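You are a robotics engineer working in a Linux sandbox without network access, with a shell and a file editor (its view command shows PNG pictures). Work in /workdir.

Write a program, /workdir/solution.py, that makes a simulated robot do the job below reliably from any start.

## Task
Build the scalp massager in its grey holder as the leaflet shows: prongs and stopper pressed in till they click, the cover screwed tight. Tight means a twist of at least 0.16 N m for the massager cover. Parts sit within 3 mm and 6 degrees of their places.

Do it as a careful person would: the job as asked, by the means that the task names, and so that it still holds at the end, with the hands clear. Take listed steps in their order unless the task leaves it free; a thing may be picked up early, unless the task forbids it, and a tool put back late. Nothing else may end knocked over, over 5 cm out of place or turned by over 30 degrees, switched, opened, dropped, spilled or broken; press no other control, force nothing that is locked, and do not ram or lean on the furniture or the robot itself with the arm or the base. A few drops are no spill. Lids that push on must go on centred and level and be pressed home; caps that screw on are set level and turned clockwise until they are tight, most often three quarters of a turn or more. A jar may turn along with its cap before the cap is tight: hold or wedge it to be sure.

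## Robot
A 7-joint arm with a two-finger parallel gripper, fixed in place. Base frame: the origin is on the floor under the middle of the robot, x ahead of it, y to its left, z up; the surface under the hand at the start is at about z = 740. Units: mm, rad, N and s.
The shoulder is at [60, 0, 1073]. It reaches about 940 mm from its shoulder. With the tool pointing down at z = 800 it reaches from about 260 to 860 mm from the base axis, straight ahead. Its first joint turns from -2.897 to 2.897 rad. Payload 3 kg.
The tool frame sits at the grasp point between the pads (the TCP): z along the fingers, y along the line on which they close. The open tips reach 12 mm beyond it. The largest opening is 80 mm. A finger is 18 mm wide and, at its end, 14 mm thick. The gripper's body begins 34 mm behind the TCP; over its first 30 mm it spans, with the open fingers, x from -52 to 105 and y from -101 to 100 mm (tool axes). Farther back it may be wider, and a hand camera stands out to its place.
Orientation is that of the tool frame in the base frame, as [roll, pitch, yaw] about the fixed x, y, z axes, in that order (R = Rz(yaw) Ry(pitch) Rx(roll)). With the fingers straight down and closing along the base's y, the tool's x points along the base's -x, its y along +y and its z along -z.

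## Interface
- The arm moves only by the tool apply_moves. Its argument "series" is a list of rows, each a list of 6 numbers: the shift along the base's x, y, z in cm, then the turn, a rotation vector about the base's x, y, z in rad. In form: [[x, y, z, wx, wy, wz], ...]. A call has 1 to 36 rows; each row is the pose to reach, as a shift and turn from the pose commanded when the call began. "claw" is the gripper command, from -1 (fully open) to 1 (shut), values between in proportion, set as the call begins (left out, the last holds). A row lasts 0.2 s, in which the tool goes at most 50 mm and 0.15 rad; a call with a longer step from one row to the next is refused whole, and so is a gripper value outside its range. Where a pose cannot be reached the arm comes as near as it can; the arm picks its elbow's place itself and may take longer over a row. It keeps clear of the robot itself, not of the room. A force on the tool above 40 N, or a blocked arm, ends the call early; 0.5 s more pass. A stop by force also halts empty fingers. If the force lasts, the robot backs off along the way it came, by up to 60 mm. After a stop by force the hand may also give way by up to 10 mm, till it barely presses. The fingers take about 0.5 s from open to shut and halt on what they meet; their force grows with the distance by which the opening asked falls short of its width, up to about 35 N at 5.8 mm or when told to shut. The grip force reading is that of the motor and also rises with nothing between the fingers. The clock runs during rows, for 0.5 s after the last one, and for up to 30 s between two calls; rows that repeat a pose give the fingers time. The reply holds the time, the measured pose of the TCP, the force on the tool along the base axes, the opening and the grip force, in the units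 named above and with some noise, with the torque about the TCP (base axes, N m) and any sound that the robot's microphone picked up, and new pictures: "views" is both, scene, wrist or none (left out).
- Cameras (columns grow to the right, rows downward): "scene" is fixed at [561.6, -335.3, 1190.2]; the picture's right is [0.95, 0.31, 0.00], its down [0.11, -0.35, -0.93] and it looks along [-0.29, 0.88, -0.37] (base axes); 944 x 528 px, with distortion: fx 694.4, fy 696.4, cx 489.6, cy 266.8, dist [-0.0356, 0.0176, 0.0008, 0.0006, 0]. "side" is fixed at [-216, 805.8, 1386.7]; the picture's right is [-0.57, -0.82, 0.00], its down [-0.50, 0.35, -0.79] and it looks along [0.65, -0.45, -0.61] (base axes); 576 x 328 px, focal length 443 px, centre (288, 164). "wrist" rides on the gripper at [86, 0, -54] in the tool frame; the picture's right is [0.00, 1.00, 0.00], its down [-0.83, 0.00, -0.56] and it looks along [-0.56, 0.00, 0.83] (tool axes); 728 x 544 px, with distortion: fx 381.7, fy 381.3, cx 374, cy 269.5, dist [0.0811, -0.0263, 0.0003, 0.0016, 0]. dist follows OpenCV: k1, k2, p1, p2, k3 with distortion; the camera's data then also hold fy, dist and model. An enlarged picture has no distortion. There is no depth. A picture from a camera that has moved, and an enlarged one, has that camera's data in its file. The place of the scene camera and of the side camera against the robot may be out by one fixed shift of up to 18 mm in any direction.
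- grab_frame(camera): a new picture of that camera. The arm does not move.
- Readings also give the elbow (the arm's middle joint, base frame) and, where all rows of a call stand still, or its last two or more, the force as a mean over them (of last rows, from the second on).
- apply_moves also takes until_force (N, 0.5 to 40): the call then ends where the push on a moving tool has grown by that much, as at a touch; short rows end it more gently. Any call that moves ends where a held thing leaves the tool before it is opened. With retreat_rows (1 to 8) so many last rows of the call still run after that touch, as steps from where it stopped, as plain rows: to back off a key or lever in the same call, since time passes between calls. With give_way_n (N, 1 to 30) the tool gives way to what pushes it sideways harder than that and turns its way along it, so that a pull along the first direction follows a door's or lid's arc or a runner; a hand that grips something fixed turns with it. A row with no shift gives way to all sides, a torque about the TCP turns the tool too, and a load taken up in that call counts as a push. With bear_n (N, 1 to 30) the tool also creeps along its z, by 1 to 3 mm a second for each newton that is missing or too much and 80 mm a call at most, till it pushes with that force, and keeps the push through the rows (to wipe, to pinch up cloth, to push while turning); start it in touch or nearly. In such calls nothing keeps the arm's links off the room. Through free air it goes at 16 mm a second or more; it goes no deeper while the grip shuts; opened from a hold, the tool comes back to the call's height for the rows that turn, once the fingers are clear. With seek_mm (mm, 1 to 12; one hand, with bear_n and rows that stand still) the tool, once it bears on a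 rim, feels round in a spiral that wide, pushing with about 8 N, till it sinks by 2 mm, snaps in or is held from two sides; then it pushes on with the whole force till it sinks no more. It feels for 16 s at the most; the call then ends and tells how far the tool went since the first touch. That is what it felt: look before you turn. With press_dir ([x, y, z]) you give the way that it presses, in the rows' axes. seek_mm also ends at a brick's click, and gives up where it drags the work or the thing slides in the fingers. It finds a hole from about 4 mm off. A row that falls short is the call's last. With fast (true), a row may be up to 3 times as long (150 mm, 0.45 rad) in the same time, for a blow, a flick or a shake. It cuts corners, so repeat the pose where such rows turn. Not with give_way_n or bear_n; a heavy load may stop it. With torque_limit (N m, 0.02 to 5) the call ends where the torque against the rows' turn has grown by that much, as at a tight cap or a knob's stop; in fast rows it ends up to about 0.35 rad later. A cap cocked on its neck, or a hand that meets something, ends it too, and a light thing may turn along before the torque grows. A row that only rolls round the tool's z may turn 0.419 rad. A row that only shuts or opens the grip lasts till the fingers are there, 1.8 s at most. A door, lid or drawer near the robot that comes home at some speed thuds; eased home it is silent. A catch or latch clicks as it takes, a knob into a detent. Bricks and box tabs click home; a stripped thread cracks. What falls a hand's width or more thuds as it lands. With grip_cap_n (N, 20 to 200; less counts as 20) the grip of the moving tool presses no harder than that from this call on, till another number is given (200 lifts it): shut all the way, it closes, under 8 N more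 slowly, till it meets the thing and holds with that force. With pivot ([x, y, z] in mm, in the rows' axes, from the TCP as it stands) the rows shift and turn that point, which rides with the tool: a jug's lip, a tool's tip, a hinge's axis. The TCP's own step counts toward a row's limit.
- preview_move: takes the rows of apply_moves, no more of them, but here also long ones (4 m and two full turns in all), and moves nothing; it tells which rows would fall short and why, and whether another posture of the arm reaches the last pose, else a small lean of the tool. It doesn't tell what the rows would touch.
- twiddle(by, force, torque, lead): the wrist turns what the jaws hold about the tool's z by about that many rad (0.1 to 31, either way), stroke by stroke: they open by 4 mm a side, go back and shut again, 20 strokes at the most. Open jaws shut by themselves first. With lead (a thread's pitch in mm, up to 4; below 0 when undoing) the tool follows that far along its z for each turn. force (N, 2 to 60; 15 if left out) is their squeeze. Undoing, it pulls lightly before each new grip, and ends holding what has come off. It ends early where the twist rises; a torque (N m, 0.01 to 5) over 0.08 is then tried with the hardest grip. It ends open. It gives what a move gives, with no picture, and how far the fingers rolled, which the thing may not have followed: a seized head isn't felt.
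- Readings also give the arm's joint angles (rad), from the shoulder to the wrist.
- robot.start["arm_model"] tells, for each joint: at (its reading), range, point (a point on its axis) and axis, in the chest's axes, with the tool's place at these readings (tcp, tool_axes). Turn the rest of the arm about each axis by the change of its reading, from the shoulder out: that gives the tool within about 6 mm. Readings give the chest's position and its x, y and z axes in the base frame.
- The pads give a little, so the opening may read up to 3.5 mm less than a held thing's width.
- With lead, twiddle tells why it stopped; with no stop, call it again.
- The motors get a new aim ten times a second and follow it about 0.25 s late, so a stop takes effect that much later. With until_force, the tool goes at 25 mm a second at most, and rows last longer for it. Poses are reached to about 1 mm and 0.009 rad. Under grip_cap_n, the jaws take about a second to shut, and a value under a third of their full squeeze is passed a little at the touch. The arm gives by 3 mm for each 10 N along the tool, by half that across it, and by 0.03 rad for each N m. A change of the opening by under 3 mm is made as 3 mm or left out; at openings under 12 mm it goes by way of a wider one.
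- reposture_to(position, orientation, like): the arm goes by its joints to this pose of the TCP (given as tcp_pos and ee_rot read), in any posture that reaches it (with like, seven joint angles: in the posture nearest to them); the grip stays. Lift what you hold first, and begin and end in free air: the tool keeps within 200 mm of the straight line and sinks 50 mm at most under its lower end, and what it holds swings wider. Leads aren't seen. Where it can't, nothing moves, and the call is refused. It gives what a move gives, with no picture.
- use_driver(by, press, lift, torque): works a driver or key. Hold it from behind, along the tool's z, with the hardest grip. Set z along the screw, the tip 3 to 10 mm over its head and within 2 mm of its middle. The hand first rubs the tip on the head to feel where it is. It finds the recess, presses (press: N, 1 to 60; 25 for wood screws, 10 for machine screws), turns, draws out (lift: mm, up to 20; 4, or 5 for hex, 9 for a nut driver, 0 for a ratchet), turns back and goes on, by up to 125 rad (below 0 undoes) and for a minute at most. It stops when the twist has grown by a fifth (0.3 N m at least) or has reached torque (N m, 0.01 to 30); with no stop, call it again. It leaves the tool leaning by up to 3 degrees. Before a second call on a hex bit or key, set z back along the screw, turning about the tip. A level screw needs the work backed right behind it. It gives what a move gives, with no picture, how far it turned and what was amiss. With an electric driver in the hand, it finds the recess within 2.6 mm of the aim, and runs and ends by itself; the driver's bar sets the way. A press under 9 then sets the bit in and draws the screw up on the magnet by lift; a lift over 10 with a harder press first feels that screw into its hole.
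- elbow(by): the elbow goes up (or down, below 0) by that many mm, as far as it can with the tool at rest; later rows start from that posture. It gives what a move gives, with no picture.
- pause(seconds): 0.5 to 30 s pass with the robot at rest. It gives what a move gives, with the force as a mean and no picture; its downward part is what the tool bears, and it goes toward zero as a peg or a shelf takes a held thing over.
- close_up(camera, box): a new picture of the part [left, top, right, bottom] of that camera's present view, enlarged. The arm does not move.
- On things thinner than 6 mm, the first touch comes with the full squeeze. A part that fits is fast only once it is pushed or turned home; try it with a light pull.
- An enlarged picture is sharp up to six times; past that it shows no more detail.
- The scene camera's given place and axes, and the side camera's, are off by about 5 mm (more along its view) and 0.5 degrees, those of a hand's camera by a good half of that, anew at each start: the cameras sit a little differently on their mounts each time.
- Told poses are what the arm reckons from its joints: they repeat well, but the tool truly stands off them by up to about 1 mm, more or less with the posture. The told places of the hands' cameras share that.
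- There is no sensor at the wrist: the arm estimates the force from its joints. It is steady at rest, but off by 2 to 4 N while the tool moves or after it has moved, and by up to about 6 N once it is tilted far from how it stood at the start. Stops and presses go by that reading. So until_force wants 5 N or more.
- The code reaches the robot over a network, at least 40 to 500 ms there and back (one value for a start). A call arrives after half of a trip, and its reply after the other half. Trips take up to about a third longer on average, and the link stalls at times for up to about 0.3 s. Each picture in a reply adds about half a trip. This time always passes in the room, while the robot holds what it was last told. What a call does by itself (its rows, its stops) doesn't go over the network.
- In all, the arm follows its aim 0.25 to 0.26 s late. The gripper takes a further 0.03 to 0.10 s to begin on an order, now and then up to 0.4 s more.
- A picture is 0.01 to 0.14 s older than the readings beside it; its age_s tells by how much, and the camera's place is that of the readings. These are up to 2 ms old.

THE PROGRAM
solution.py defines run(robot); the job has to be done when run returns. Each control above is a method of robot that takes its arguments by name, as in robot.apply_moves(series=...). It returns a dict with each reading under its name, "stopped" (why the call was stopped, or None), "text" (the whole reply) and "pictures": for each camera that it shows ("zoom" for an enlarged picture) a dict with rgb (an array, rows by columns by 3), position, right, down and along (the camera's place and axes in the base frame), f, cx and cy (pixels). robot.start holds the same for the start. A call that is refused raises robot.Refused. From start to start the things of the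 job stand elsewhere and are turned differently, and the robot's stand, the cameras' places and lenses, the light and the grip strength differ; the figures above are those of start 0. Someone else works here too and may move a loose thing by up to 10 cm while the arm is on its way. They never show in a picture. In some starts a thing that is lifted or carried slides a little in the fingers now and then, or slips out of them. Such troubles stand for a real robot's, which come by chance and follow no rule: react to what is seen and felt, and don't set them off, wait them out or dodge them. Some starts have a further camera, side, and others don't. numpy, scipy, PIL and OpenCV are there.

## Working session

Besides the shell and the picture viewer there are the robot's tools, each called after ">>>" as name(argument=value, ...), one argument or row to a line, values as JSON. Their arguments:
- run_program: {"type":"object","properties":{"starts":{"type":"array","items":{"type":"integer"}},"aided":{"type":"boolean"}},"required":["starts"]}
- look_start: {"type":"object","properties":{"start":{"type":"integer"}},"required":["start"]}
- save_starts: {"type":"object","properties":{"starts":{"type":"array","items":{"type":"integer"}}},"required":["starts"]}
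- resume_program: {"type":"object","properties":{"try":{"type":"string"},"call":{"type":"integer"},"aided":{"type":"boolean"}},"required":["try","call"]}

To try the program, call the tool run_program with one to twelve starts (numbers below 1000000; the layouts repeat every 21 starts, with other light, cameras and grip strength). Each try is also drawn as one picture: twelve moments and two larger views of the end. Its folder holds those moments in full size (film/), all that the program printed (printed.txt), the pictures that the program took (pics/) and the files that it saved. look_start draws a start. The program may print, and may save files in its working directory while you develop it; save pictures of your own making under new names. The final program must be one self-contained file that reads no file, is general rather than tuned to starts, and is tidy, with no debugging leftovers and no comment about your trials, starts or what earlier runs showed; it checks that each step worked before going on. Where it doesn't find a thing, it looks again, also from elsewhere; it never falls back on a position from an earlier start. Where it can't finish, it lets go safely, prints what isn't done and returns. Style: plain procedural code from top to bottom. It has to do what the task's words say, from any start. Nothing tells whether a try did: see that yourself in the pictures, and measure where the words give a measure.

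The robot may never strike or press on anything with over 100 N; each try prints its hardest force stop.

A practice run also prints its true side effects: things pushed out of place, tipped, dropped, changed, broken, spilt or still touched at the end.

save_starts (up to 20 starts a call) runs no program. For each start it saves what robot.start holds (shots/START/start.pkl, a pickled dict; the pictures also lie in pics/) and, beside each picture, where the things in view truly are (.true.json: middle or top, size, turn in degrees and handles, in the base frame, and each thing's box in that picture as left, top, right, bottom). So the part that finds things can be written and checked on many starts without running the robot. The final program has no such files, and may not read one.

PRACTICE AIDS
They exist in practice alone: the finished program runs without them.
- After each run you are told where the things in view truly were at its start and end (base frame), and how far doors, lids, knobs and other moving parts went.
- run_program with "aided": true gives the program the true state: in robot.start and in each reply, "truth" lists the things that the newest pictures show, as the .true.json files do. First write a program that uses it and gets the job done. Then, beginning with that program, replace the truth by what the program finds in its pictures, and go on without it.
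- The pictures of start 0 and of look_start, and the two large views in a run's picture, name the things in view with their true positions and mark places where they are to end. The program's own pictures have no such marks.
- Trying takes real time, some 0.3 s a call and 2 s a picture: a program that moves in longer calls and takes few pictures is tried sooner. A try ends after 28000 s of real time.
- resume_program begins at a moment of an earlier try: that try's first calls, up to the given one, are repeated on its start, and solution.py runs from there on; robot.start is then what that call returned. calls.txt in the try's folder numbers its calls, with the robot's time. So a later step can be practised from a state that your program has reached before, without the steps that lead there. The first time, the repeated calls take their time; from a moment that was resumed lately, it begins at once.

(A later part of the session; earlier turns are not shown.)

>>> run_program(
  starts=[180,201,222,243,113,101],
)

```text
start 180: the program ran to its end; ended at 1261 s after 340 calls; force stops 0; side effects: ap prong on the floor; picture: runs/060_start180/film.png
truly, at the start (base frame, mm): prong plate middle [361.0, 376.0, 747.0], turned 106.0 degrees; oil tank middle [373.0, 510.0, 776.0], turned -87.0 degrees; roller prong middle [463.0, 610.0, 746.0], turned 47.0 degrees; roller prong middle [563.0, 635.0, 746.0], turned 32.0 degrees; roller prong middle [317.0, 630.0, 746.0], turned 103.0 degrees; roller prong middle [786.0, 435.0, 746.0], turned -9.0 degrees; roller prong middle [624.0, 581.0, 746.0], turned 84.0 degrees; massager cover middle [739.0, 529.0, 774.0], turned -147.0 degrees; filler stopper middle [700.0, 393.0, 783.0], turned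 -165.0 degrees; prong block middle [618.0, 371.0, 760.0], turned 15.0 degrees; address label middle [175.0, 463.0, 815.0], turned 0.0 degrees; balm tin middle [155.0, 355.0, 750.0], turned 0.0 degrees
truly, at the end (base frame, mm): 
clear holder: the cover has slipped out of the fingers
clear holder: not to be seen: prong
clear holder: not to be seen: prong
clear holder: not to be seen: prong
clear holder: not to be seen: prong
clear holder: not to be seen: prong
clear holder: not to be seen: prong
Not done: the plate is not in the holder; not all prongs are in; the tank is not on; the cover is not screwed tight; the stopper is not in; 0 of the 6 clicks were heard.
cpu 673 140 pics 341 calls 0 clicks

start 201: the program ran to its end; ended at 1210 s after 621 calls; force stops 0; side effects: gift label tipped; gift label was pushed out of place; picture: runs/060_start201/film.png
truly, at the start (base frame, mm): prong plate middle [361.0, 376.0, 747.0], turned 106.0 degrees; oil tank middle [373.0, 510.0, 776.0], turned -87.0 degrees; roller prong middle [463.0, 610.0, 746.0], turned 47.0 degrees; roller prong middle [563.0, 635.0, 746.0], turned 32.0 degrees; roller prong middle [317.0, 630.0, 746.0], turned 103.0 degrees; roller prong middle [786.0, 435.0, 746.0], turned -9.0 degrees; roller prong middle [624.0, 581.0, 746.0], turned 84.0 degrees; massager cover middle [739.0, 529.0, 774.0], turned -147.0 degrees; filler stopper middle [700.0, 393.0, 783.0], turned -165.0 degrees; address label middle [175.0, 463.0, 815.0], turned 0.0 degrees; prong block middle [618.0, 371.0, 760.0], turned 15.0 degrees; label feeder middle [175.0, 506.0, 777.0], turned 0.0 degrees; balm tin middle [155.0, 355.0, 750.0], turned 0.0 degrees
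truly, at the end (base frame, mm): prong plate middle [581.0, 510.0, 791.0], turned -2.0 degrees; oil tank middle [582.0, 510.0, 825.0], turned -107.0 degrees; roller prong middle [565.0, 527.0, 781.0], turned -59.0 degrees; roller prong middle [597.0, 493.0, 781.0], turned -127.0 degrees; roller prong middle [598.0, 526.0, 781.0], turned -80.0 degrees; roller prong middle [581.0, 510.0, 781.0], turned -107.0 degrees; massager cover middle [581.0, 510.0, 823.0], turned 95.0 degrees; filler stopper middle [582.0, 510.0, 864.0], turned -153.0 degrees; prong block middle [618.0, 371.0, 760.0], turned 15.0 degrees; massager leaflet middle [469.0, 781.0, 873.0], turned -3.0 degrees
truly, parts that move: pink mailer right inner wall turns from 90 (shut) to 0 (open) degrees: 0 at the start, 0 to 0 on the way, 0 at the end; pink mailer right wall top turns from 90 (shut) to 0 (open) degrees: 0 at the start, 0 to 0 on the way, 0 at the end; pink mailer right outer wall turns from 90 (shut) to 0 (open) degrees: -0 at the start, -0 to -0 on the way, -0 at the end; pink mailer right back ear turns from 90 (shut) to 0 (open) degrees: 0 at the start, 0 to 0 on the way, 0 at the end; pink mailer right front ear turns from 90 (shut) to 0 (open) degrees: -0 at the start, -0 to -0 on the way, -0 at the end; pink mailer right lid wing turns from 90 (shut) to 0 (open) degrees: 0 at the start, 0 to 0 on the way, 0 at the end
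place prong: the prong is no longer where it was
place prong: the prong has slipped out of the fingers
place prong: the arm was stopped on its way: the held thing left the tool
place prong: the arm does not take the posture that is needed
The massager is built.
cpu 313 90 pics 622 calls 6 clicks

start 222: the program ran to its end; ended at 3088 s after 592 calls; force stops 0; side effects: none; picture: runs/060_start222/film.png
truly, at the start (base frame, mm): prong plate middle [361.0, 376.0, 747.0], turned 106.0 degrees; oil tank middle [373.0, 511.0, 776.0], turned -87.0 degrees; roller prong middle [463.0, 610.0, 746.0], turned 47.0 degrees; roller prong middle [563.0, 635.0, 746.0], turned 32.0 degrees; roller prong middle [316.0, 630.0, 746.0], turned 103.0 degrees; roller prong middle [785.0, 435.0, 746.0], turned -9.0 degrees; roller prong middle [624.0, 582.0, 746.0], turned 84.0 degrees; massager cover middle [739.0, 529.0, 774.0], turned -147.0 degrees; filler stopper middle [700.0, 393.0, 783.0], turned -165.0 degrees; prong block middle [618.0, 371.0, 760.0], turned 15.0 degrees
truly, at the end (base frame, mm): prong plate middle [581.0, 511.0, 791.0], turned 1.0 degrees; oil tank middle [319.0, 468.0, 776.0], turned -87.0 degrees; roller prong middle [581.0, 511.0, 781.0], turned 138.0 degrees; roller prong middle [565.0, 494.0, 782.0], turned -162.0 degrees; roller prong middle [564.0, 527.0, 781.0], turned -51.0 degrees; roller prong middle [597.0, 527.0, 781.0], turned -120.0 degrees; roller prong middle [619.0, 593.0, 746.0], turned 68.0 degrees; massager cover middle [458.0, 409.0, 774.0], turned 123.0 degrees; filler stopper middle [700.0, 393.0, 783.0], turned -165.0 degrees; prong block middle [618.0, 371.0, 760.0], turned 15.0 degrees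; massager leaflet middle [469.0, 781.0, 873.0], turned -3.0 degrees
truly, parts that move: pink mailer right inner wall turns from 90 (shut) to 0 (open) degrees: 0 at the start, 0 to 0 on the way, 0 at the end; pink mailer right outer wall turns from 90 (shut) to 0 (open) degrees: -0 at the start, -0 to -0 on the way, -0 at the end; pink mailer right front ear turns from 90 (shut) to 0 (open) degrees: -0 at the start, -0 to -0 on the way, -0 at the end; pink mailer right lid wing turns from 90 (shut) to 0 (open) degrees: 0 at the start, 0 to 0 on the way, 0 at the end; pink mailer right back ear turns from 90 (shut) to 0 (open) degrees: 0 at the start, 0 to 0 on the way, 0 at the end; pink mailer right wall top turns from 90 (shut) to 0 (open) degrees: 0 at the start, 0 to 0 on the way, 0 at the end
place plate: something near the plate has moved
place prong: the plate does not sit in its place
place plate: not to be seen: prong
place plate: not to be seen: prong
place plate: not to be seen: prong
place plate: not to be seen: prong
place plate: not to be seen: prong
place plate: not to be seen: prong
Not done: the plate is not in the holder; not all prongs are in; the tank is not on; the cover is not screwed tight; the stopper is not in; 3 of the 6 clicks were heard.
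cpu 2053 179 pics 593 calls 3 clicks

start 243: the program ran to its end; ended at 1160 s after 562 calls; force stops 0; side effects: none; picture: runs/060_start243/film.png
truly, at the start (base frame, mm): prong plate middle [361.0, 376.0, 747.0], turned 106.0 degrees; oil tank middle [373.0, 511.0, 776.0], turned -87.0 degrees; roller prong middle [463.0, 610.0, 746.0], turned 47.0 degrees; roller prong middle [563.0, 635.0, 746.0], turned 32.0 degrees; roller prong middle [316.0, 630.0, 746.0], turned 103.0 degrees; roller prong middle [785.0, 435.0, 746.0], turned -9.0 degrees; roller prong middle [624.0, 582.0, 746.0], turned 84.0 degrees; massager cover middle [739.0, 529.0, 774.0], turned -147.0 degrees; filler stopper middle [700.0, 393.0, 783.0], turned -165.0 degrees; address label middle [175.0, 463.0, 815.0], turned 0.0 degrees; balm tin middle [155.0, 355.0, 750.0], turned 0.0 degrees; prong block middle [618.0, 371.0, 760.0], turned 15.0 degrees
truly, at the end (base frame, mm): prong plate middle [581.0, 510.0, 791.0], turned 178.0 degrees; oil tank middle [581.0, 511.0, 825.0], turned -56.0 degrees; roller prong middle [564.0, 494.0, 781.0], turned -147.0 degrees; roller prong middle [565.0, 527.0, 781.0], turned -13.0 degrees; roller prong middle [597.0, 494.0, 781.0], turned 130.0 degrees; roller prong middle [581.0, 510.0, 781.0], turned -77.0 degrees; roller prong middle [598.0, 526.0, 781.0], turned 47.0 degrees; massager cover middle [581.0, 510.0, 823.0], turned -150.0 degrees; filler stopper middle [581.0, 511.0, 864.0], turned -178.0 degrees; prong block middle [618.0, 371.0, 760.0], turned 15.0 degrees; massager leaflet middle [469.0, 781.0, 873.0], turned -3.0 degrees; address label middle [175.0, 463.0, 815.0], turned 0.0 degrees
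truly, parts that move: pink mailer right inner wall turns from 90 (shut) to 0 (open) degrees: 0 at the start, 0 to 0 on the way, 0 at the end; pink mailer right outer wall turns from 90 (shut) to 0 (open) degrees: -0 at the start, -0 to -0 on the way, -0 at the end; pink mailer right front ear turns from 90 (shut) to 0 (open) degrees: -0 at the start, -0 to -0 on the way, -0 at the end; pink mailer right lid wing turns from 90 (shut) to 0 (open) degrees: 0 at the start, 0 to 0 on the way, 0 at the end
The massager is built.
cpu 415 80 pics 563 calls 6 clicks

start 113: the program ran to its end; ended at 875 s after 495 calls; force stops 0; side effects: none; picture: runs/060_start113/film.png
truly, at the start (base frame, mm): prong plate middle [133.0, 537.0, 747.0], turned 4.0 degrees; oil tank middle [265.0, 594.0, 776.0], turned -103.0 degrees; roller prong middle [461.0, 606.0, 746.0], turned 90.0 degrees; roller prong middle [120.0, 385.0, 746.0], turned -49.0 degrees; roller prong middle [301.0, 330.0, 746.0], turned -6.0 degrees; roller prong middle [372.0, 614.0, 746.0], turned 122.0 degrees; roller prong middle [366.0, 590.0, 746.0], turned 62.0 degrees; massager cover middle [535.0, 455.0, 774.0], turned -71.0 degrees; filler stopper middle [547.0, 355.0, 783.0], turned -176.0 degrees; prong block middle [462.0, 350.0, 760.0], turned 4.0 degrees
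truly, at the end (base frame, mm): prong plate middle [381.0, 510.0, 791.0], turned -2.0 degrees; oil tank middle [382.0, 510.0, 825.0], turned -120.0 degrees; roller prong middle [365.0, 527.0, 781.0], turned -47.0 degrees; roller prong middle [398.0, 526.0, 781.0], turned 10.0 degrees; roller prong middle [381.0, 510.0, 781.0], turned -76.0 degrees; roller prong middle [397.0, 493.0, 781.0], turned -92.0 degrees; roller prong middle [365.0, 494.0, 781.0], turned -114.0 degrees; massager cover middle [381.0, 510.0, 823.0], turned -59.0 degrees; filler stopper middle [382.0, 510.0, 864.0], turned -160.0 degrees; prong block middle [462.0, 350.0, 760.0], turned 4.0 degrees; massager leaflet middle [350.0, 787.0, 873.0], turned 9.0 degrees; address label middle [-25.0, 463.0, 815.0], turned 0.0 degrees
truly, parts that move: pink mailer right inner wall turns from 90 (shut) to 0 (open) degrees: 0 at the start, 0 to 0 on the way, 0 at the end; pink mailer right wall top turns from 90 (shut) to 0 (open) degrees: 0 at the start, 0 to 0 on the way, 0 at the end; pink mailer right outer wall turns from 90 (shut) to 0 (open) degrees: -0 at the start, -0 to -0 on the way, -0 at the end; pink mailer right front ear turns from 90 (shut) to 0 (open) degrees: -0 at the start, -0 to -0 on the way, -0 at the end
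The massager is built.
cpu 100 71 pics 496 calls 6 clicks

start 101: the program ran to its end; ended at 928 s after 503 calls; force stops 0; side effects: none; picture: runs/060_start101/film.png
truly, at the start (base frame, mm): prong plate middle [375.0, 437.0, 747.0], turned -126.0 degrees; oil tank middle [436.0, 604.0, 776.0], turned 61.0 degrees; roller prong middle [443.0, 401.0, 746.0], turned -128.0 degrees; roller prong middle [558.0, 295.0, 746.0], turned 3.0 degrees; roller prong middle [702.0, 426.0, 746.0], turned -11.0 degrees; roller prong middle [565.0, 613.0, 746.0], turned 43.0 degrees; roller prong middle [466.0, 243.0, 746.0], turned -82.0 degrees; massager cover middle [649.0, 328.0, 774.0], turned -110.0 degrees; filler stopper middle [554.0, 244.0, 783.0], turned 135.0 degrees; prong block middle [494.0, 303.0, 760.0], turned -45.0 degrees
truly, at the end (base frame, mm): prong plate middle [559.0, 446.0, 791.0], turned -46.0 degrees; oil tank middle [560.0, 446.0, 825.0], turned 29.0 degrees; roller prong middle [582.0, 446.0, 781.0], turned -16.0 degrees; roller prong middle [559.0, 469.0, 781.0], turned -89.0 degrees; roller prong middle [536.0, 447.0, 781.0], turned -30.0 degrees; roller prong middle [559.0, 423.0, 781.0], turned -43.0 degrees; roller prong middle [559.0, 446.0, 781.0], turned -108.0 degrees; massager cover middle [559.0, 446.0, 823.0], turned -108.0 degrees; filler stopper middle [560.0, 446.0, 864.0], turned -127.0 degrees; prong block middle [494.0, 303.0, 760.0], turned -45.0 degrees; massager leaflet middle [748.0, 655.0, 873.0], turned -38.0 degrees; address label middle [239.0, 699.0, 815.0], turned -45.0 degrees
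truly, parts that move: pink mailer right inner wall turns from 90 (shut) to 0 (open) degrees: 0 at the start, 0 to 0 on the way, 0 at the end; pink mailer right wall top turns from 90 (shut) to 0 (open) degrees: 0 at the start, 0 to 0 on the way, 0 at the end; pink mailer right front ear turns from 90 (shut) to 0 (open) degrees: -0 at the start, -0 to -0 on the way, -0 at the end; pink mailer right outer wall turns from 90 (shut) to 0 (open) degrees: -0 at the start, -0 to -0 on the way, -0 at the end
The massager is built.
cpu 100 73 pics 504 calls 6 clicks
```

```bash
cd /workdir; ls; wc -l dev/*.py; cat dev/tr.sh; cat dev/final.sh; cat dev/mk.sh
```

```text
__pycache__
dev
pics
runs
shots
solution.py
start0
    95 dev/a_head.py
    64 dev/b_kin.py
   120 dev/c_shapes.py
    20 dev/ch.py
    28 dev/collect.py
   180 dev/d_vision.py
   214 dev/e_search.py
     6 dev/ed.py
   159 dev/f_room.py
   105 dev/g_motion.py
   172 dev/h_survey.py
   305 dev/i_grasps.py
   347 dev/j_handling.py
   389 dev/k_job.py
    36 dev/lib.py
    22 dev/lint.py
     7 dev/lm.py
    25 dev/meas.py
    19 dev/meas2.py
    54 dev/meas3.py
    24 dev/meas4.py
    10 dev/mont.py
     9 dev/sv.py
    20 dev/t1.py
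    35 dev/t10.py
    34 dev/t11.py
    31 dev/t2.py
    32 dev/t3.py
    48 dev/t4.py
    29 dev/t5.py
    15 dev/t6.py
    22 dev/t7.py
    10 dev/t8.py
    10 dev/t9.py
    11 dev/u9.py
    59 dev/x0.py
    29 dev/z_cal.py
    33 dev/z_log.py
     5 dev/z_res.py
     8 dev/z_survey.py
    14 dev/z_x1.py
  2855 total
#!/bin/bash
# tr.sh run start [from] [to]: compact trace
grep -v "try \|notch\|posture off" /workdir/runs/$(printf %03d $1)_start$2/trace.txt | awk -F'[][ ]' -v a=${3:-0} -v b=${4:-99999} '$2>=a && $2<=b' | sed -E 's/ lean / L/g; s/ yaw / Y/g; s/, /,/g; s/  +/ /g' | cut -c1-170
#!/bin/bash
# builds the final solution.py: no logging
cd /workdir; python3 - <<'P'
import glob,re
s=''.join(open(f).read() for f in sorted(glob.glob('dev/[a-w]_*.py')))
s='\n'.join(l.rstrip() for l in s.splitlines() if not l.rstrip().endswith('# DEV'))+'\n'
s=re.sub(r'\n{2,}(# -{20,})',r'\n\n\n\1',s); s=re.sub(r'\n{4,}','\n\n\n',s).rstrip()+'\n'
open('solution.py','w').write(s)
P
python3 -m py_compile solution.py; python3 dev/lint.py -u; awk 'length>120{print FNR": "length": "$0}' solution.py; wc solution.py; grep -n "dbg\|DEBUG\|show(" solution.py
#!/bin/bash
cd /workdir; cat dev/[a-w]_*.py dev/z_log.py "$@" > solution.py; python3 -m py_compile solution.py
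python3 dev/lint.py
```

```bash
cd /workdir; ls /tmp/dev_059 /tmp/dev_060; diff -r /tmp/dev_059 dev -x __pycache__ -x '*.txt' | head -150
```

```text
/tmp/dev_059:
a_head.py
b_kin.py
c_shapes.py
ch.py
collect.py
d_vision.py
e_search.py
ed.py
f_room.py
final.sh
g_motion.py
h_survey.py
i_grasps.py
j_handling.py
k_job.py
lib.py
lint.py
lm.py
meas.py
meas2.py
meas3.py
meas4.py
mk.sh
mont.py
sol_025.txt
sv.py
t1.py
t10.py
t11.py
t2.py
t3.py
t4.py
t5.py
t6.py
t7.py
t8.py
t9.py
tr.sh
u9.py
x0.py
z_cal.py
z_log.py
z_res.py
z_survey.py
z_x1.py

/tmp/dev_060:
a_head.py
b_kin.py
c_shapes.py
ch.py
collect.py
d_vision.py
e_search.py
ed.py
f_room.py
final.sh
g_motion.py
h_survey.py
i_grasps.py
j_handling.py
k_job.py
lib.py
lint.py
lm.py
meas.py
meas2.py
meas3.py
meas4.py
mk.sh
mont.py
sol_025.txt
sv.py
t1.py
t10.py
t11.py
t2.py
t3.py
t4.py
t5.py
t6.py
t7.py
t8.py
t9.py
tr.sh
u9.py
x0.py
z_cal.py
z_log.py
z_res.py
z_survey.py
z_x1.py
diff -r -x __pycache__ -x '*.txt' /tmp/dev_059/i_grasps.py dev/i_grasps.py
91c91
<     for side, slope, offset, opening in itertools.product((1, -1), (0, 5, 10), (0, 4, -4), (62, 57)):
---
>     for side, tilt, slope, offset, opening in itertools.product((1, -1), (0, 6, -6), (0, 5, 10), (0, 4, -4), (62, 57)):
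93,94c93,94
<         tool = reaching(middle + offset * heading(tipward + 90), tipward + 90 * side, 0, -side * slope, 1.8)
<         cost = 5 + slope / 3 + abs(offset) / 3 + 2 * (opening < 60)
---
>         tool = reaching(middle + offset * heading(tipward + 90), tipward + 90 * side, tilt, -side * slope, 1.8)
>         cost = 5 + abs(tilt) / 2 + slope / 3 + abs(offset) / 3 + 2 * (opening < 60)
254a255,256
>         if plan and (best is None or price(plan) < price(best)) and ease(place) < 3:
>             plan['cost'] += 6 * (choose(grasps('prong', place)) is None)   # that may be a dead end
diff -r -x __pycache__ -x '*.txt' /tmp/dev_059/j_handling.py dev/j_handling.py
6a7
> HARD = 16   # a plan with a higher price than this has little room, or ends with the part still hemmed in
212c213
<     if cost > 16:
---
>     if cost > HARD:
diff -r -x __pycache__ -x '*.txt' /tmp/dev_059/k_job.py dev/k_job.py
81c81
<     """The prongs by the holder that would be harder to get at once the plate is in."""
---
>     """The prongs by the holder that would be hard to get at, or harder than now, once the plate is in."""
84c84,85
<     further = [prong for prong in prongs_by_holder(85, 130) if hinders(plate, [prong], plan_loosening([prong])[0])]
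---
>     costs = [(prong, plan_loosening([prong])[0]) for prong in prongs_by_holder(85, 130)]
>     further = [prong for prong, cost in costs if cost > HARD or hinders(plate, [prong], cost)]
```

```bash
cd /workdir; cat dev/k_job.py
```

```text
# ---------------------------------------------------------------- the steps of the leaflet

TANK_SEAT = 5.0       # heights above the plate's underside: the tank's foot,
COVER_START = 11.5    # the cover's rim where the thread begins,
COVER_SEAT = 5.0      # and where it is tight
KNOB_GRIP = 65.5      # the hand's height above the cover's rim as it turns it
PITCH = 3.0
GIVE = 0.6            # mm by which the arm may give for each newton that it presses with
BEARING = 12          # N on the cover while it is turned
TWIST = 0.45          # N m; tight is 0.16 or more


def built(*kinds):
    return [thing for thing in known(*kinds) if thing['set']]


def atop(kind, height):
    """The pose so far above a part that is built in."""
    return raised(built(kind)[0]['place'], height)


def refit(thing, picture, look_for=None, spread=(1.5, 1.5, 0.3, 0, 0, 1)):
    """Correct the place of a thing by a close picture. Gives how well the picture shows it."""
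    others = known(but=thing) + ([carried()] if holding() else [])
    if look_for == 'heads':
        others = [other for other in others if other['kind'] != 'prong']
    place, quality = fit(look_for or thing['kind'], thing['place'], [picture], spread, others, 4)
    dbg('  refit', look_for or thing['kind'], show(thing['place']), '->', show(place), round(quality, 2))  # DEV
    if quality > 0.45:
        thing['place'] = place
    return quality


def locate(kind, picture, look_for=None):
    """Correct the place of the built-in part that the next one goes into."""
    if refit(built(kind)[0], picture, look_for) < 0.25:
        raise Trouble(f'the {kind} is not in its place any more')


def confirm(part, seat, picture, tolerance):
    """Count a part as built in if a picture shows it level in its seat, at most tolerance too high."""
    kind = part['kind']
    part['place'] = flat(*part['place'][:3, 3], bearing(part['place'][:3, 0]))
    quality = refit(part, picture, spread=(2, 2, 3, 0, 0, 2))
    offset = (part['place'] - seat)[:3, 3]
    part['set'] = quality > 0.55 and np.linalg.norm(offset) < 4 and offset[2] < tolerance
    if not part['set']:
        part['place'], quality = fit(kind, part['place'], [picture], (5, 5, 5, 6, 6, 6), known(but=part), 8)
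        dbg('  askew', show(part['place']), round(quality, 2))  # DEV
        if quality < CONVINCING[kind]:
            forget(part)
        raise Trouble(f'the {kind} does not sit in its place')


def hover_over(point, opening):
    """Bring the upright hand to where it can go straight down to a point, and take a picture."""
    options = [{'route': [raised(tool, HOVER), tool], 'opening': opening, 'cost': 0}
               for tool in (hand_down(point, yaw) for yaw in range(0, 360, 15))]
    build_roofs(but=[part for part in loose() if np.linalg.norm((middle_of(part) - point)[:2]) < 40])
    plan = choose(options)
    if plan is None:
        raise Trouble('the hand cannot get over the holder')
    set_opening(opening)
    build_roofs()
    travel(plan['joints'])
    return look()


def hovering(point, opening):
    return np.linalg.norm(arm['tool'][:3, 3] - point - HOVER * UP) < 12 and abs(arm['opening'] - opening) < 5


def prongs_by_holder(least, most):
    return [prong for prong in loose('prong') if prong['place'][2, 3] < TABLE + 25
            and least <= np.linalg.norm((middle_of(prong) - world['middle'])[:2]) < most]


def hemmed_in():
    """The prongs by the holder that would be hard to get at, or harder than now, once the plate is in."""
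    plate = {'kind': 'plate', 'place': atop('holder', SEAT), 'set': True}
    world['things'].append(plate)
    costs = [(prong, plan_loosening([prong])[0]) for prong in prongs_by_holder(85, 130)]
    further = [prong for prong, cost in costs if cost > HARD or hinders(plate, [prong], cost)]
    forget(plate)
    return prongs_by_holder(30, 85) + further


def clear_holder():
    world['clearings'] -= 1
    review()
    if not loosen(hemmed_in()):
        world['clearings'] = 0


def in_hole(hole):
    """The pose of a prong that is in this hole of the plate."""
    return built('plate')[0]['place'] @ pose((*hole, FLOOR))


def empty_holes():
    return [hole for hole in HOLES if not near(built('prong'), 'prong', in_hole(hole))]


def inspect_plate(plate, hole=(0, 0)):
    """From over a hole, check that the plate sits in the holder, and note the prongs that stand in it."""
    seat = atop('holder', SEAT)
    picture = hover_over(apply(pose(seat[:3, 3], plate['place'][:3, :3]), (*hole, 38)), 0)
    confirm(plate, seat, picture, 1.3)
    plate['place'][2, 3] = seat[2, 3]
    for hole in empty_holes():
        prong = {'kind': 'prong', 'place': in_hole(hole), 'set': True}
        if refit(prong, picture, 'head', (0.7, 0.7, 3, 0, 0, 0)) > 0.6:
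            world['things'].append(prong)


def place_plate():
    review()
    for prong in prongs_by_holder(0, 30):
        fish_out(prong)
    seat = atop('holder', SEAT)
    fetch('plate', seat)
    _, spin = carry_to(seat)
    lower_into(seat @ spin, ring_of(1.8))
    plate = let_go(RELEASE['plate'])
    for prong in built('prong'):   # they have ridden along
        forget(prong)
    inspect_plate(plate)


def place_prong():
    hole = empty_holes()[0]
    depth = pose((0, 0, PRONG_LENGTH - 9))
    fetch('prong', in_hole(hole) @ depth)
    picture, spin = carry_to(in_hole(hole) @ depth)
    locate('plate', picture)
    ahead, aside = (heading(bearing(arm['tool'][:3, 0]) + angle) for angle in (0, 90))
    lower_into(in_hole(hole) @ depth @ spin, [3 * ahead, -3 * ahead, 3 * aside, -3 * aside, 6 * ahead, -6 * ahead], 0)
    forget(let_go(RELEASE['prong']))
    inspect_plate(built('plate')[0], hole)
    if hole in empty_holes():
        raise Trouble('the prong does not stand in its hole')


def ease_off():
    """Take the fingertips slowly off a part that they press on, so that it cannot jump."""
    clear = arm['tool'][2, 3] + 4
    for _ in range(8):
        if arm['tool'][2, 3] < clear:
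            glide(raised(arm['tool'], 3.5), 1.2)


def press(part, forces):
    """Press on a part with the shut fingers, harder each time till it clicks. Gives how much too high it then felt."""
    top = apply(part['place'], (0, 0, SHAPES[part['kind']][0]['profile'][-1, 0] + 12.3))
    if not hovering(top, 0):
        hover_over(top + 4 * UP, 0)
    tool, clicks = pose(top, arm['tool'][:3, :3]), arm['clicks']
    for force in forces:
        settle(raised(tool, 7), 12)
        glide(raised(tool, -4 - GIVE * force), 1, until_force=force)
        height = arm['tool'][2, 3] - top[2]
        dbg('  pressed', force, 'left', round(height, 1))  # DEV
        ease_off()
        glide(raised(tool, HOVER), 12)
        if arm['clicks'] > clicks:
            break
    return height


def press_home():
    """Press in the stopper, or else the prongs from the last one back, till there is a click."""
    parts, clicks = built('stopper') or built('prong')[::-1], arm['clicks']
    for part in parts:
        press(part, (22, 28, 34, 34))
        if arm['clicks'] > clicks:
            return
    for part in parts:
        part['set'] = False
        if part['kind'] == 'prong':   # the next look at the plate tells which holes are filled
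            forget(part)
    raise Trouble(f"the {parts[0]['kind']} does not click in")


def place_tank():
    fetch('tank', atop('plate', TANK_SEAT))
    picture, spin = carry_to(atop('plate', TANK_SEAT))
    locate('plate', picture, 'heads')
    seat = atop('plate', TANK_SEAT)
    lower_into(seat @ spin, ring_of(0.8) + ring_of(1.6))
    tank = let_go(RELEASE['tank'])
    tank['place'][2, 3] = seat[2, 3]
    felt = press(tank, [10])
    confirm(tank, seat, look(), 2)
    if (felt + (tank['place'] - seat)[2, 3]) / 2 > 1.4:
        tank['set'] = False
        raise Trouble('the tank stands too high')


def over_knob():
    return atop('tank', 90)[:3, 3]


def place_cover():
    fetch('cover', atop('plate', COVER_START))
    picture, spin = carry_to(atop('plate', COVER_START))
    locate('tank', picture)
    seat = atop('plate', COVER_START)
    seat[:2, 3] = (seat + atop('tank', 0))[:2, 3] / 2
    lower_into(seat @ spin, ring_of(1.5))
    cover = let_go(RELEASE['cover'])
    confirm(cover, seat, hover_over(over_knob(), RELEASE['cover']), 3)


def turn_knob(angle, torque):
    """Turn the cover clockwise, bearing down so that the ears stay in their notches. Tells whether the twist rose."""
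    if not arm['low'][6] + 0.3 < arm['joints'][6] + angle < arm['high'][6] - 0.3:
        start = arm['low'][6] + 0.7 if angle > 0 else arm['high'][6] - 0.7
        sunk = max(0, (atop('plate', COVER_SEAT + KNOB_GRIP) - arm['tool'])[2, 3])
        wound_back = [raised(arm['tool'], sunk) @ turn('z', share * np.degrees(start - arm['joints'][6]))
                      for share in (0.5, 1)]
        set_opening(RELEASE['cover'])
        glide(raised(arm['tool'], GIVE * BEARING))
        for tool in wound_back:
            settle(tool, within=1)
    if not grip_is(KNOBS['cover'][1]):
        set_opening(0)
        if not grip_is(KNOBS['cover'][1]):
            raise Trouble('the knob of the cover is not between the fingers')
        stay(4, bear_n=BEARING)
    rows = [[0, 0, 0, 0, 0, -angle * k / 36] for k in range(1, 37)]
    reply = note(arm['robot'].apply_moves(series=rows, bear_n=BEARING, torque_limit=torque))
    dbg('  turned', angle, (reply['stopped'] or '')[:30], arm['tool'][:3, 3], arm['joints'][6], reply['ft_torque'], reply['ft_force'], reply['gripper_force'])  # DEV
    return 'torque' in (reply['stopped'] or '')


def tighten(height):
    """Run the cover down from this height, then slowly till it stops twice at one place; one stop may be noise."""
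    for _ in range(int((height - 1) * np.pi / PITCH)):
        turn_knob(2, TWIST)
    stopped = False
    for _ in range(45):
        before, stopped_before = arm['joints'][6], stopped
        stopped = turn_knob(0.55, TWIST)
        if stopped and stopped_before and abs(arm['joints'][6] - before) < 0.12:
            return True
    return False


def cover_height(cover):
    return (cover['place'] - atop('plate', COVER_SEAT))[2, 3]


def reach_knob(cover):
    """Put the open fingers round the knob of the cover."""
    if not hovering(over_knob(), RELEASE['cover']):
        refit(cover, hover_over(over_knob(), RELEASE['cover']))
    tool = pose(apply(cover['place'], (0, 0, KNOB_GRIP)), arm['tool'][:3, :3])
    settle(raised(tool, 25))
    if feel_down(tool, 8) > 2.5:
        raise Trouble('the fingers do not get round the knob of the cover')


def leave_knob(cover):
    """Let go of the knob, and see how high the cover now stands."""
    set_opening(RELEASE['cover'])
    glide(raised(arm['tool'], over_knob()[2] + HOVER - arm['tool'][2, 3]), 12)
    picture = look()
    guesses = [atop('plate', height) for height in (COVER_SEAT, COVER_START)]
    fits = [fit('cover', guess, [picture], (1.5, 1.5, 3, 0, 0, 0), known(but=cover), 4) for guess in guesses]
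    dbg('  cover', [(show(place), round(quality, 2)) for place, quality in fits])  # DEV
    refit(built('holder')[0], picture, spread=(1.5, 1.5, 0, 0, 0, 0))
    cover['place'] = atop('holder', max(fits, key=second)[0][2, 3] - TABLE)   # a new grip centres it if it stands askew


def screw_cover():
    """Screw the cover tight; if it binds while still high, turn it back so that it starts anew."""
    cover = built('cover')[0]
    reach_knob(cover)
    try:
        bound = tighten(cover_height(cover))
    finally:
        leave_knob(cover)
    cover['tight'] = bound and cover_height(cover) < 2
    if bound and not cover['tight']:
        reach_knob(cover)
        try:
            for _ in range(4):
                turn_knob(-2, 2)
        finally:
            leave_knob(cover)
    if not cover['tight']:
        raise Trouble('the cover is not screwed home')


def place_stopper():
    fetch('stopper', atop('tank', 73))
    picture, spin = carry_to(atop('tank', 73))
    refit(built('tank')[0], picture, 'tank mouth')
    seat, clicks = atop('tank', 73), arm['clicks']
    lower_into(seat @ spin, ring_of(1.2) + ring_of(2.4))
    stopper = let_go(RELEASE['stopper'])
    stopper['set'] = arm['clicks'] > clicks
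    if not stopper['set']:
        confirm(stopper, seat, hover_over(apply(seat, (0, 0, 30)), 0), 3)


def recover():
    """After a step that went wrong, empty the hand and see how the plate stands, if it is in plain view."""
    stay(2)
    rise(min(arm['tool'][2, 3] + HOVER, 930))
    if holding():
        with suppress(Trouble):
            check_hold(look())
        park()
    arm.update(load=None, troubled=False)
    tank_away = any(np.linalg.norm((middle_of(tank) - world['middle'])[:2]) > 70 for tank in known('tank'))
    if built('plate') and tank_away:
        inspect_plate(built('plate')[0])


def next_step():
    """What is to be done next, going by what is built so far; None at the end."""
    needs = [(arm['troubled'], recover),
             (not world.get('surveyed'), survey),
             (world.get('clearings'), clear_holder),
             (not built('plate'), place_plate),
             (arm['clicks'] < len(built('prong', 'stopper')), press_home),
             (len(built('prong')) < len(HOLES), place_prong),
             (not built('tank'), place_tank),
             (not built('cover'), place_cover),
             (not all(cover.get('tight') for cover in built('cover')), screw_cover),
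             (not built('stopper'), place_stopper)]
    return next((step for needed, step in needs if needed), None)


def hopeless(setbacks):
    """Too many setbacks in all, or the same one again and again with no headway."""
    return len(setbacks) >= 30 or (len(setbacks) >= 6 and len(set(setbacks[-6:])) == 1)


def withdraw():
    """Leave the hand empty and clear of everything."""
    if holding():
        with suppress(Trouble, arm['robot'].Refused):
            rise(930)
            park()
    if holding():
        glide(raised(arm['tool'], TABLE - arm['tool'][2, 3]), 4, until_force=6)
        let_go(arm['opening'] + 12)
    rise(1000)


def report():
    covers = built('cover')
    done = {'the plate is not in the holder': built('plate'),
            'not all prongs are in': len(built('prong')) == len(HOLES),
            'the tank is not on': built('tank'),
            'the cover is not screwed tight': covers and covers[0].get('tight'),
            'the stopper is not in': built('stopper'),
            f"{arm['clicks']} of the 6 clicks were heard": arm['clicks'] >= 6}
    missing = [text for text, fact in done.items() if not fact]
    print(f"Not done: {'; '.join(missing)}." if missing else 'The massager is built.')


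def work():
    """Take the steps in their order; after a setback, look again and go on from how things stand."""
    setbacks = []
    while (step := next_step()) and not hopeless(setbacks):
        try:
            step()
        except (Trouble, arm['robot'].Refused, IndexError, ValueError) as trouble:   # the last two: nothing to go by
            dbg('TROUBLE', step.__name__, trouble)  # DEV
            print(f"{step.__name__.replace('_', ' ')}: {trouble}")
            setbacks.append((str(trouble), len(built()), arm['clicks']))
            arm['troubled'] = True


def run(robot):
    arm.update(robot=robot, mount=np.eye(4), gain=1.0, load=None, clicks=0, troubled=False,
               refused=[], failed=[], mistaken=[], missed=[], handled=set())
    world['things'] = []
    learn_arm(robot.start)
    note(robot.start)
    work()
    with suppress(robot.Refused):
        withdraw()
    report()
```

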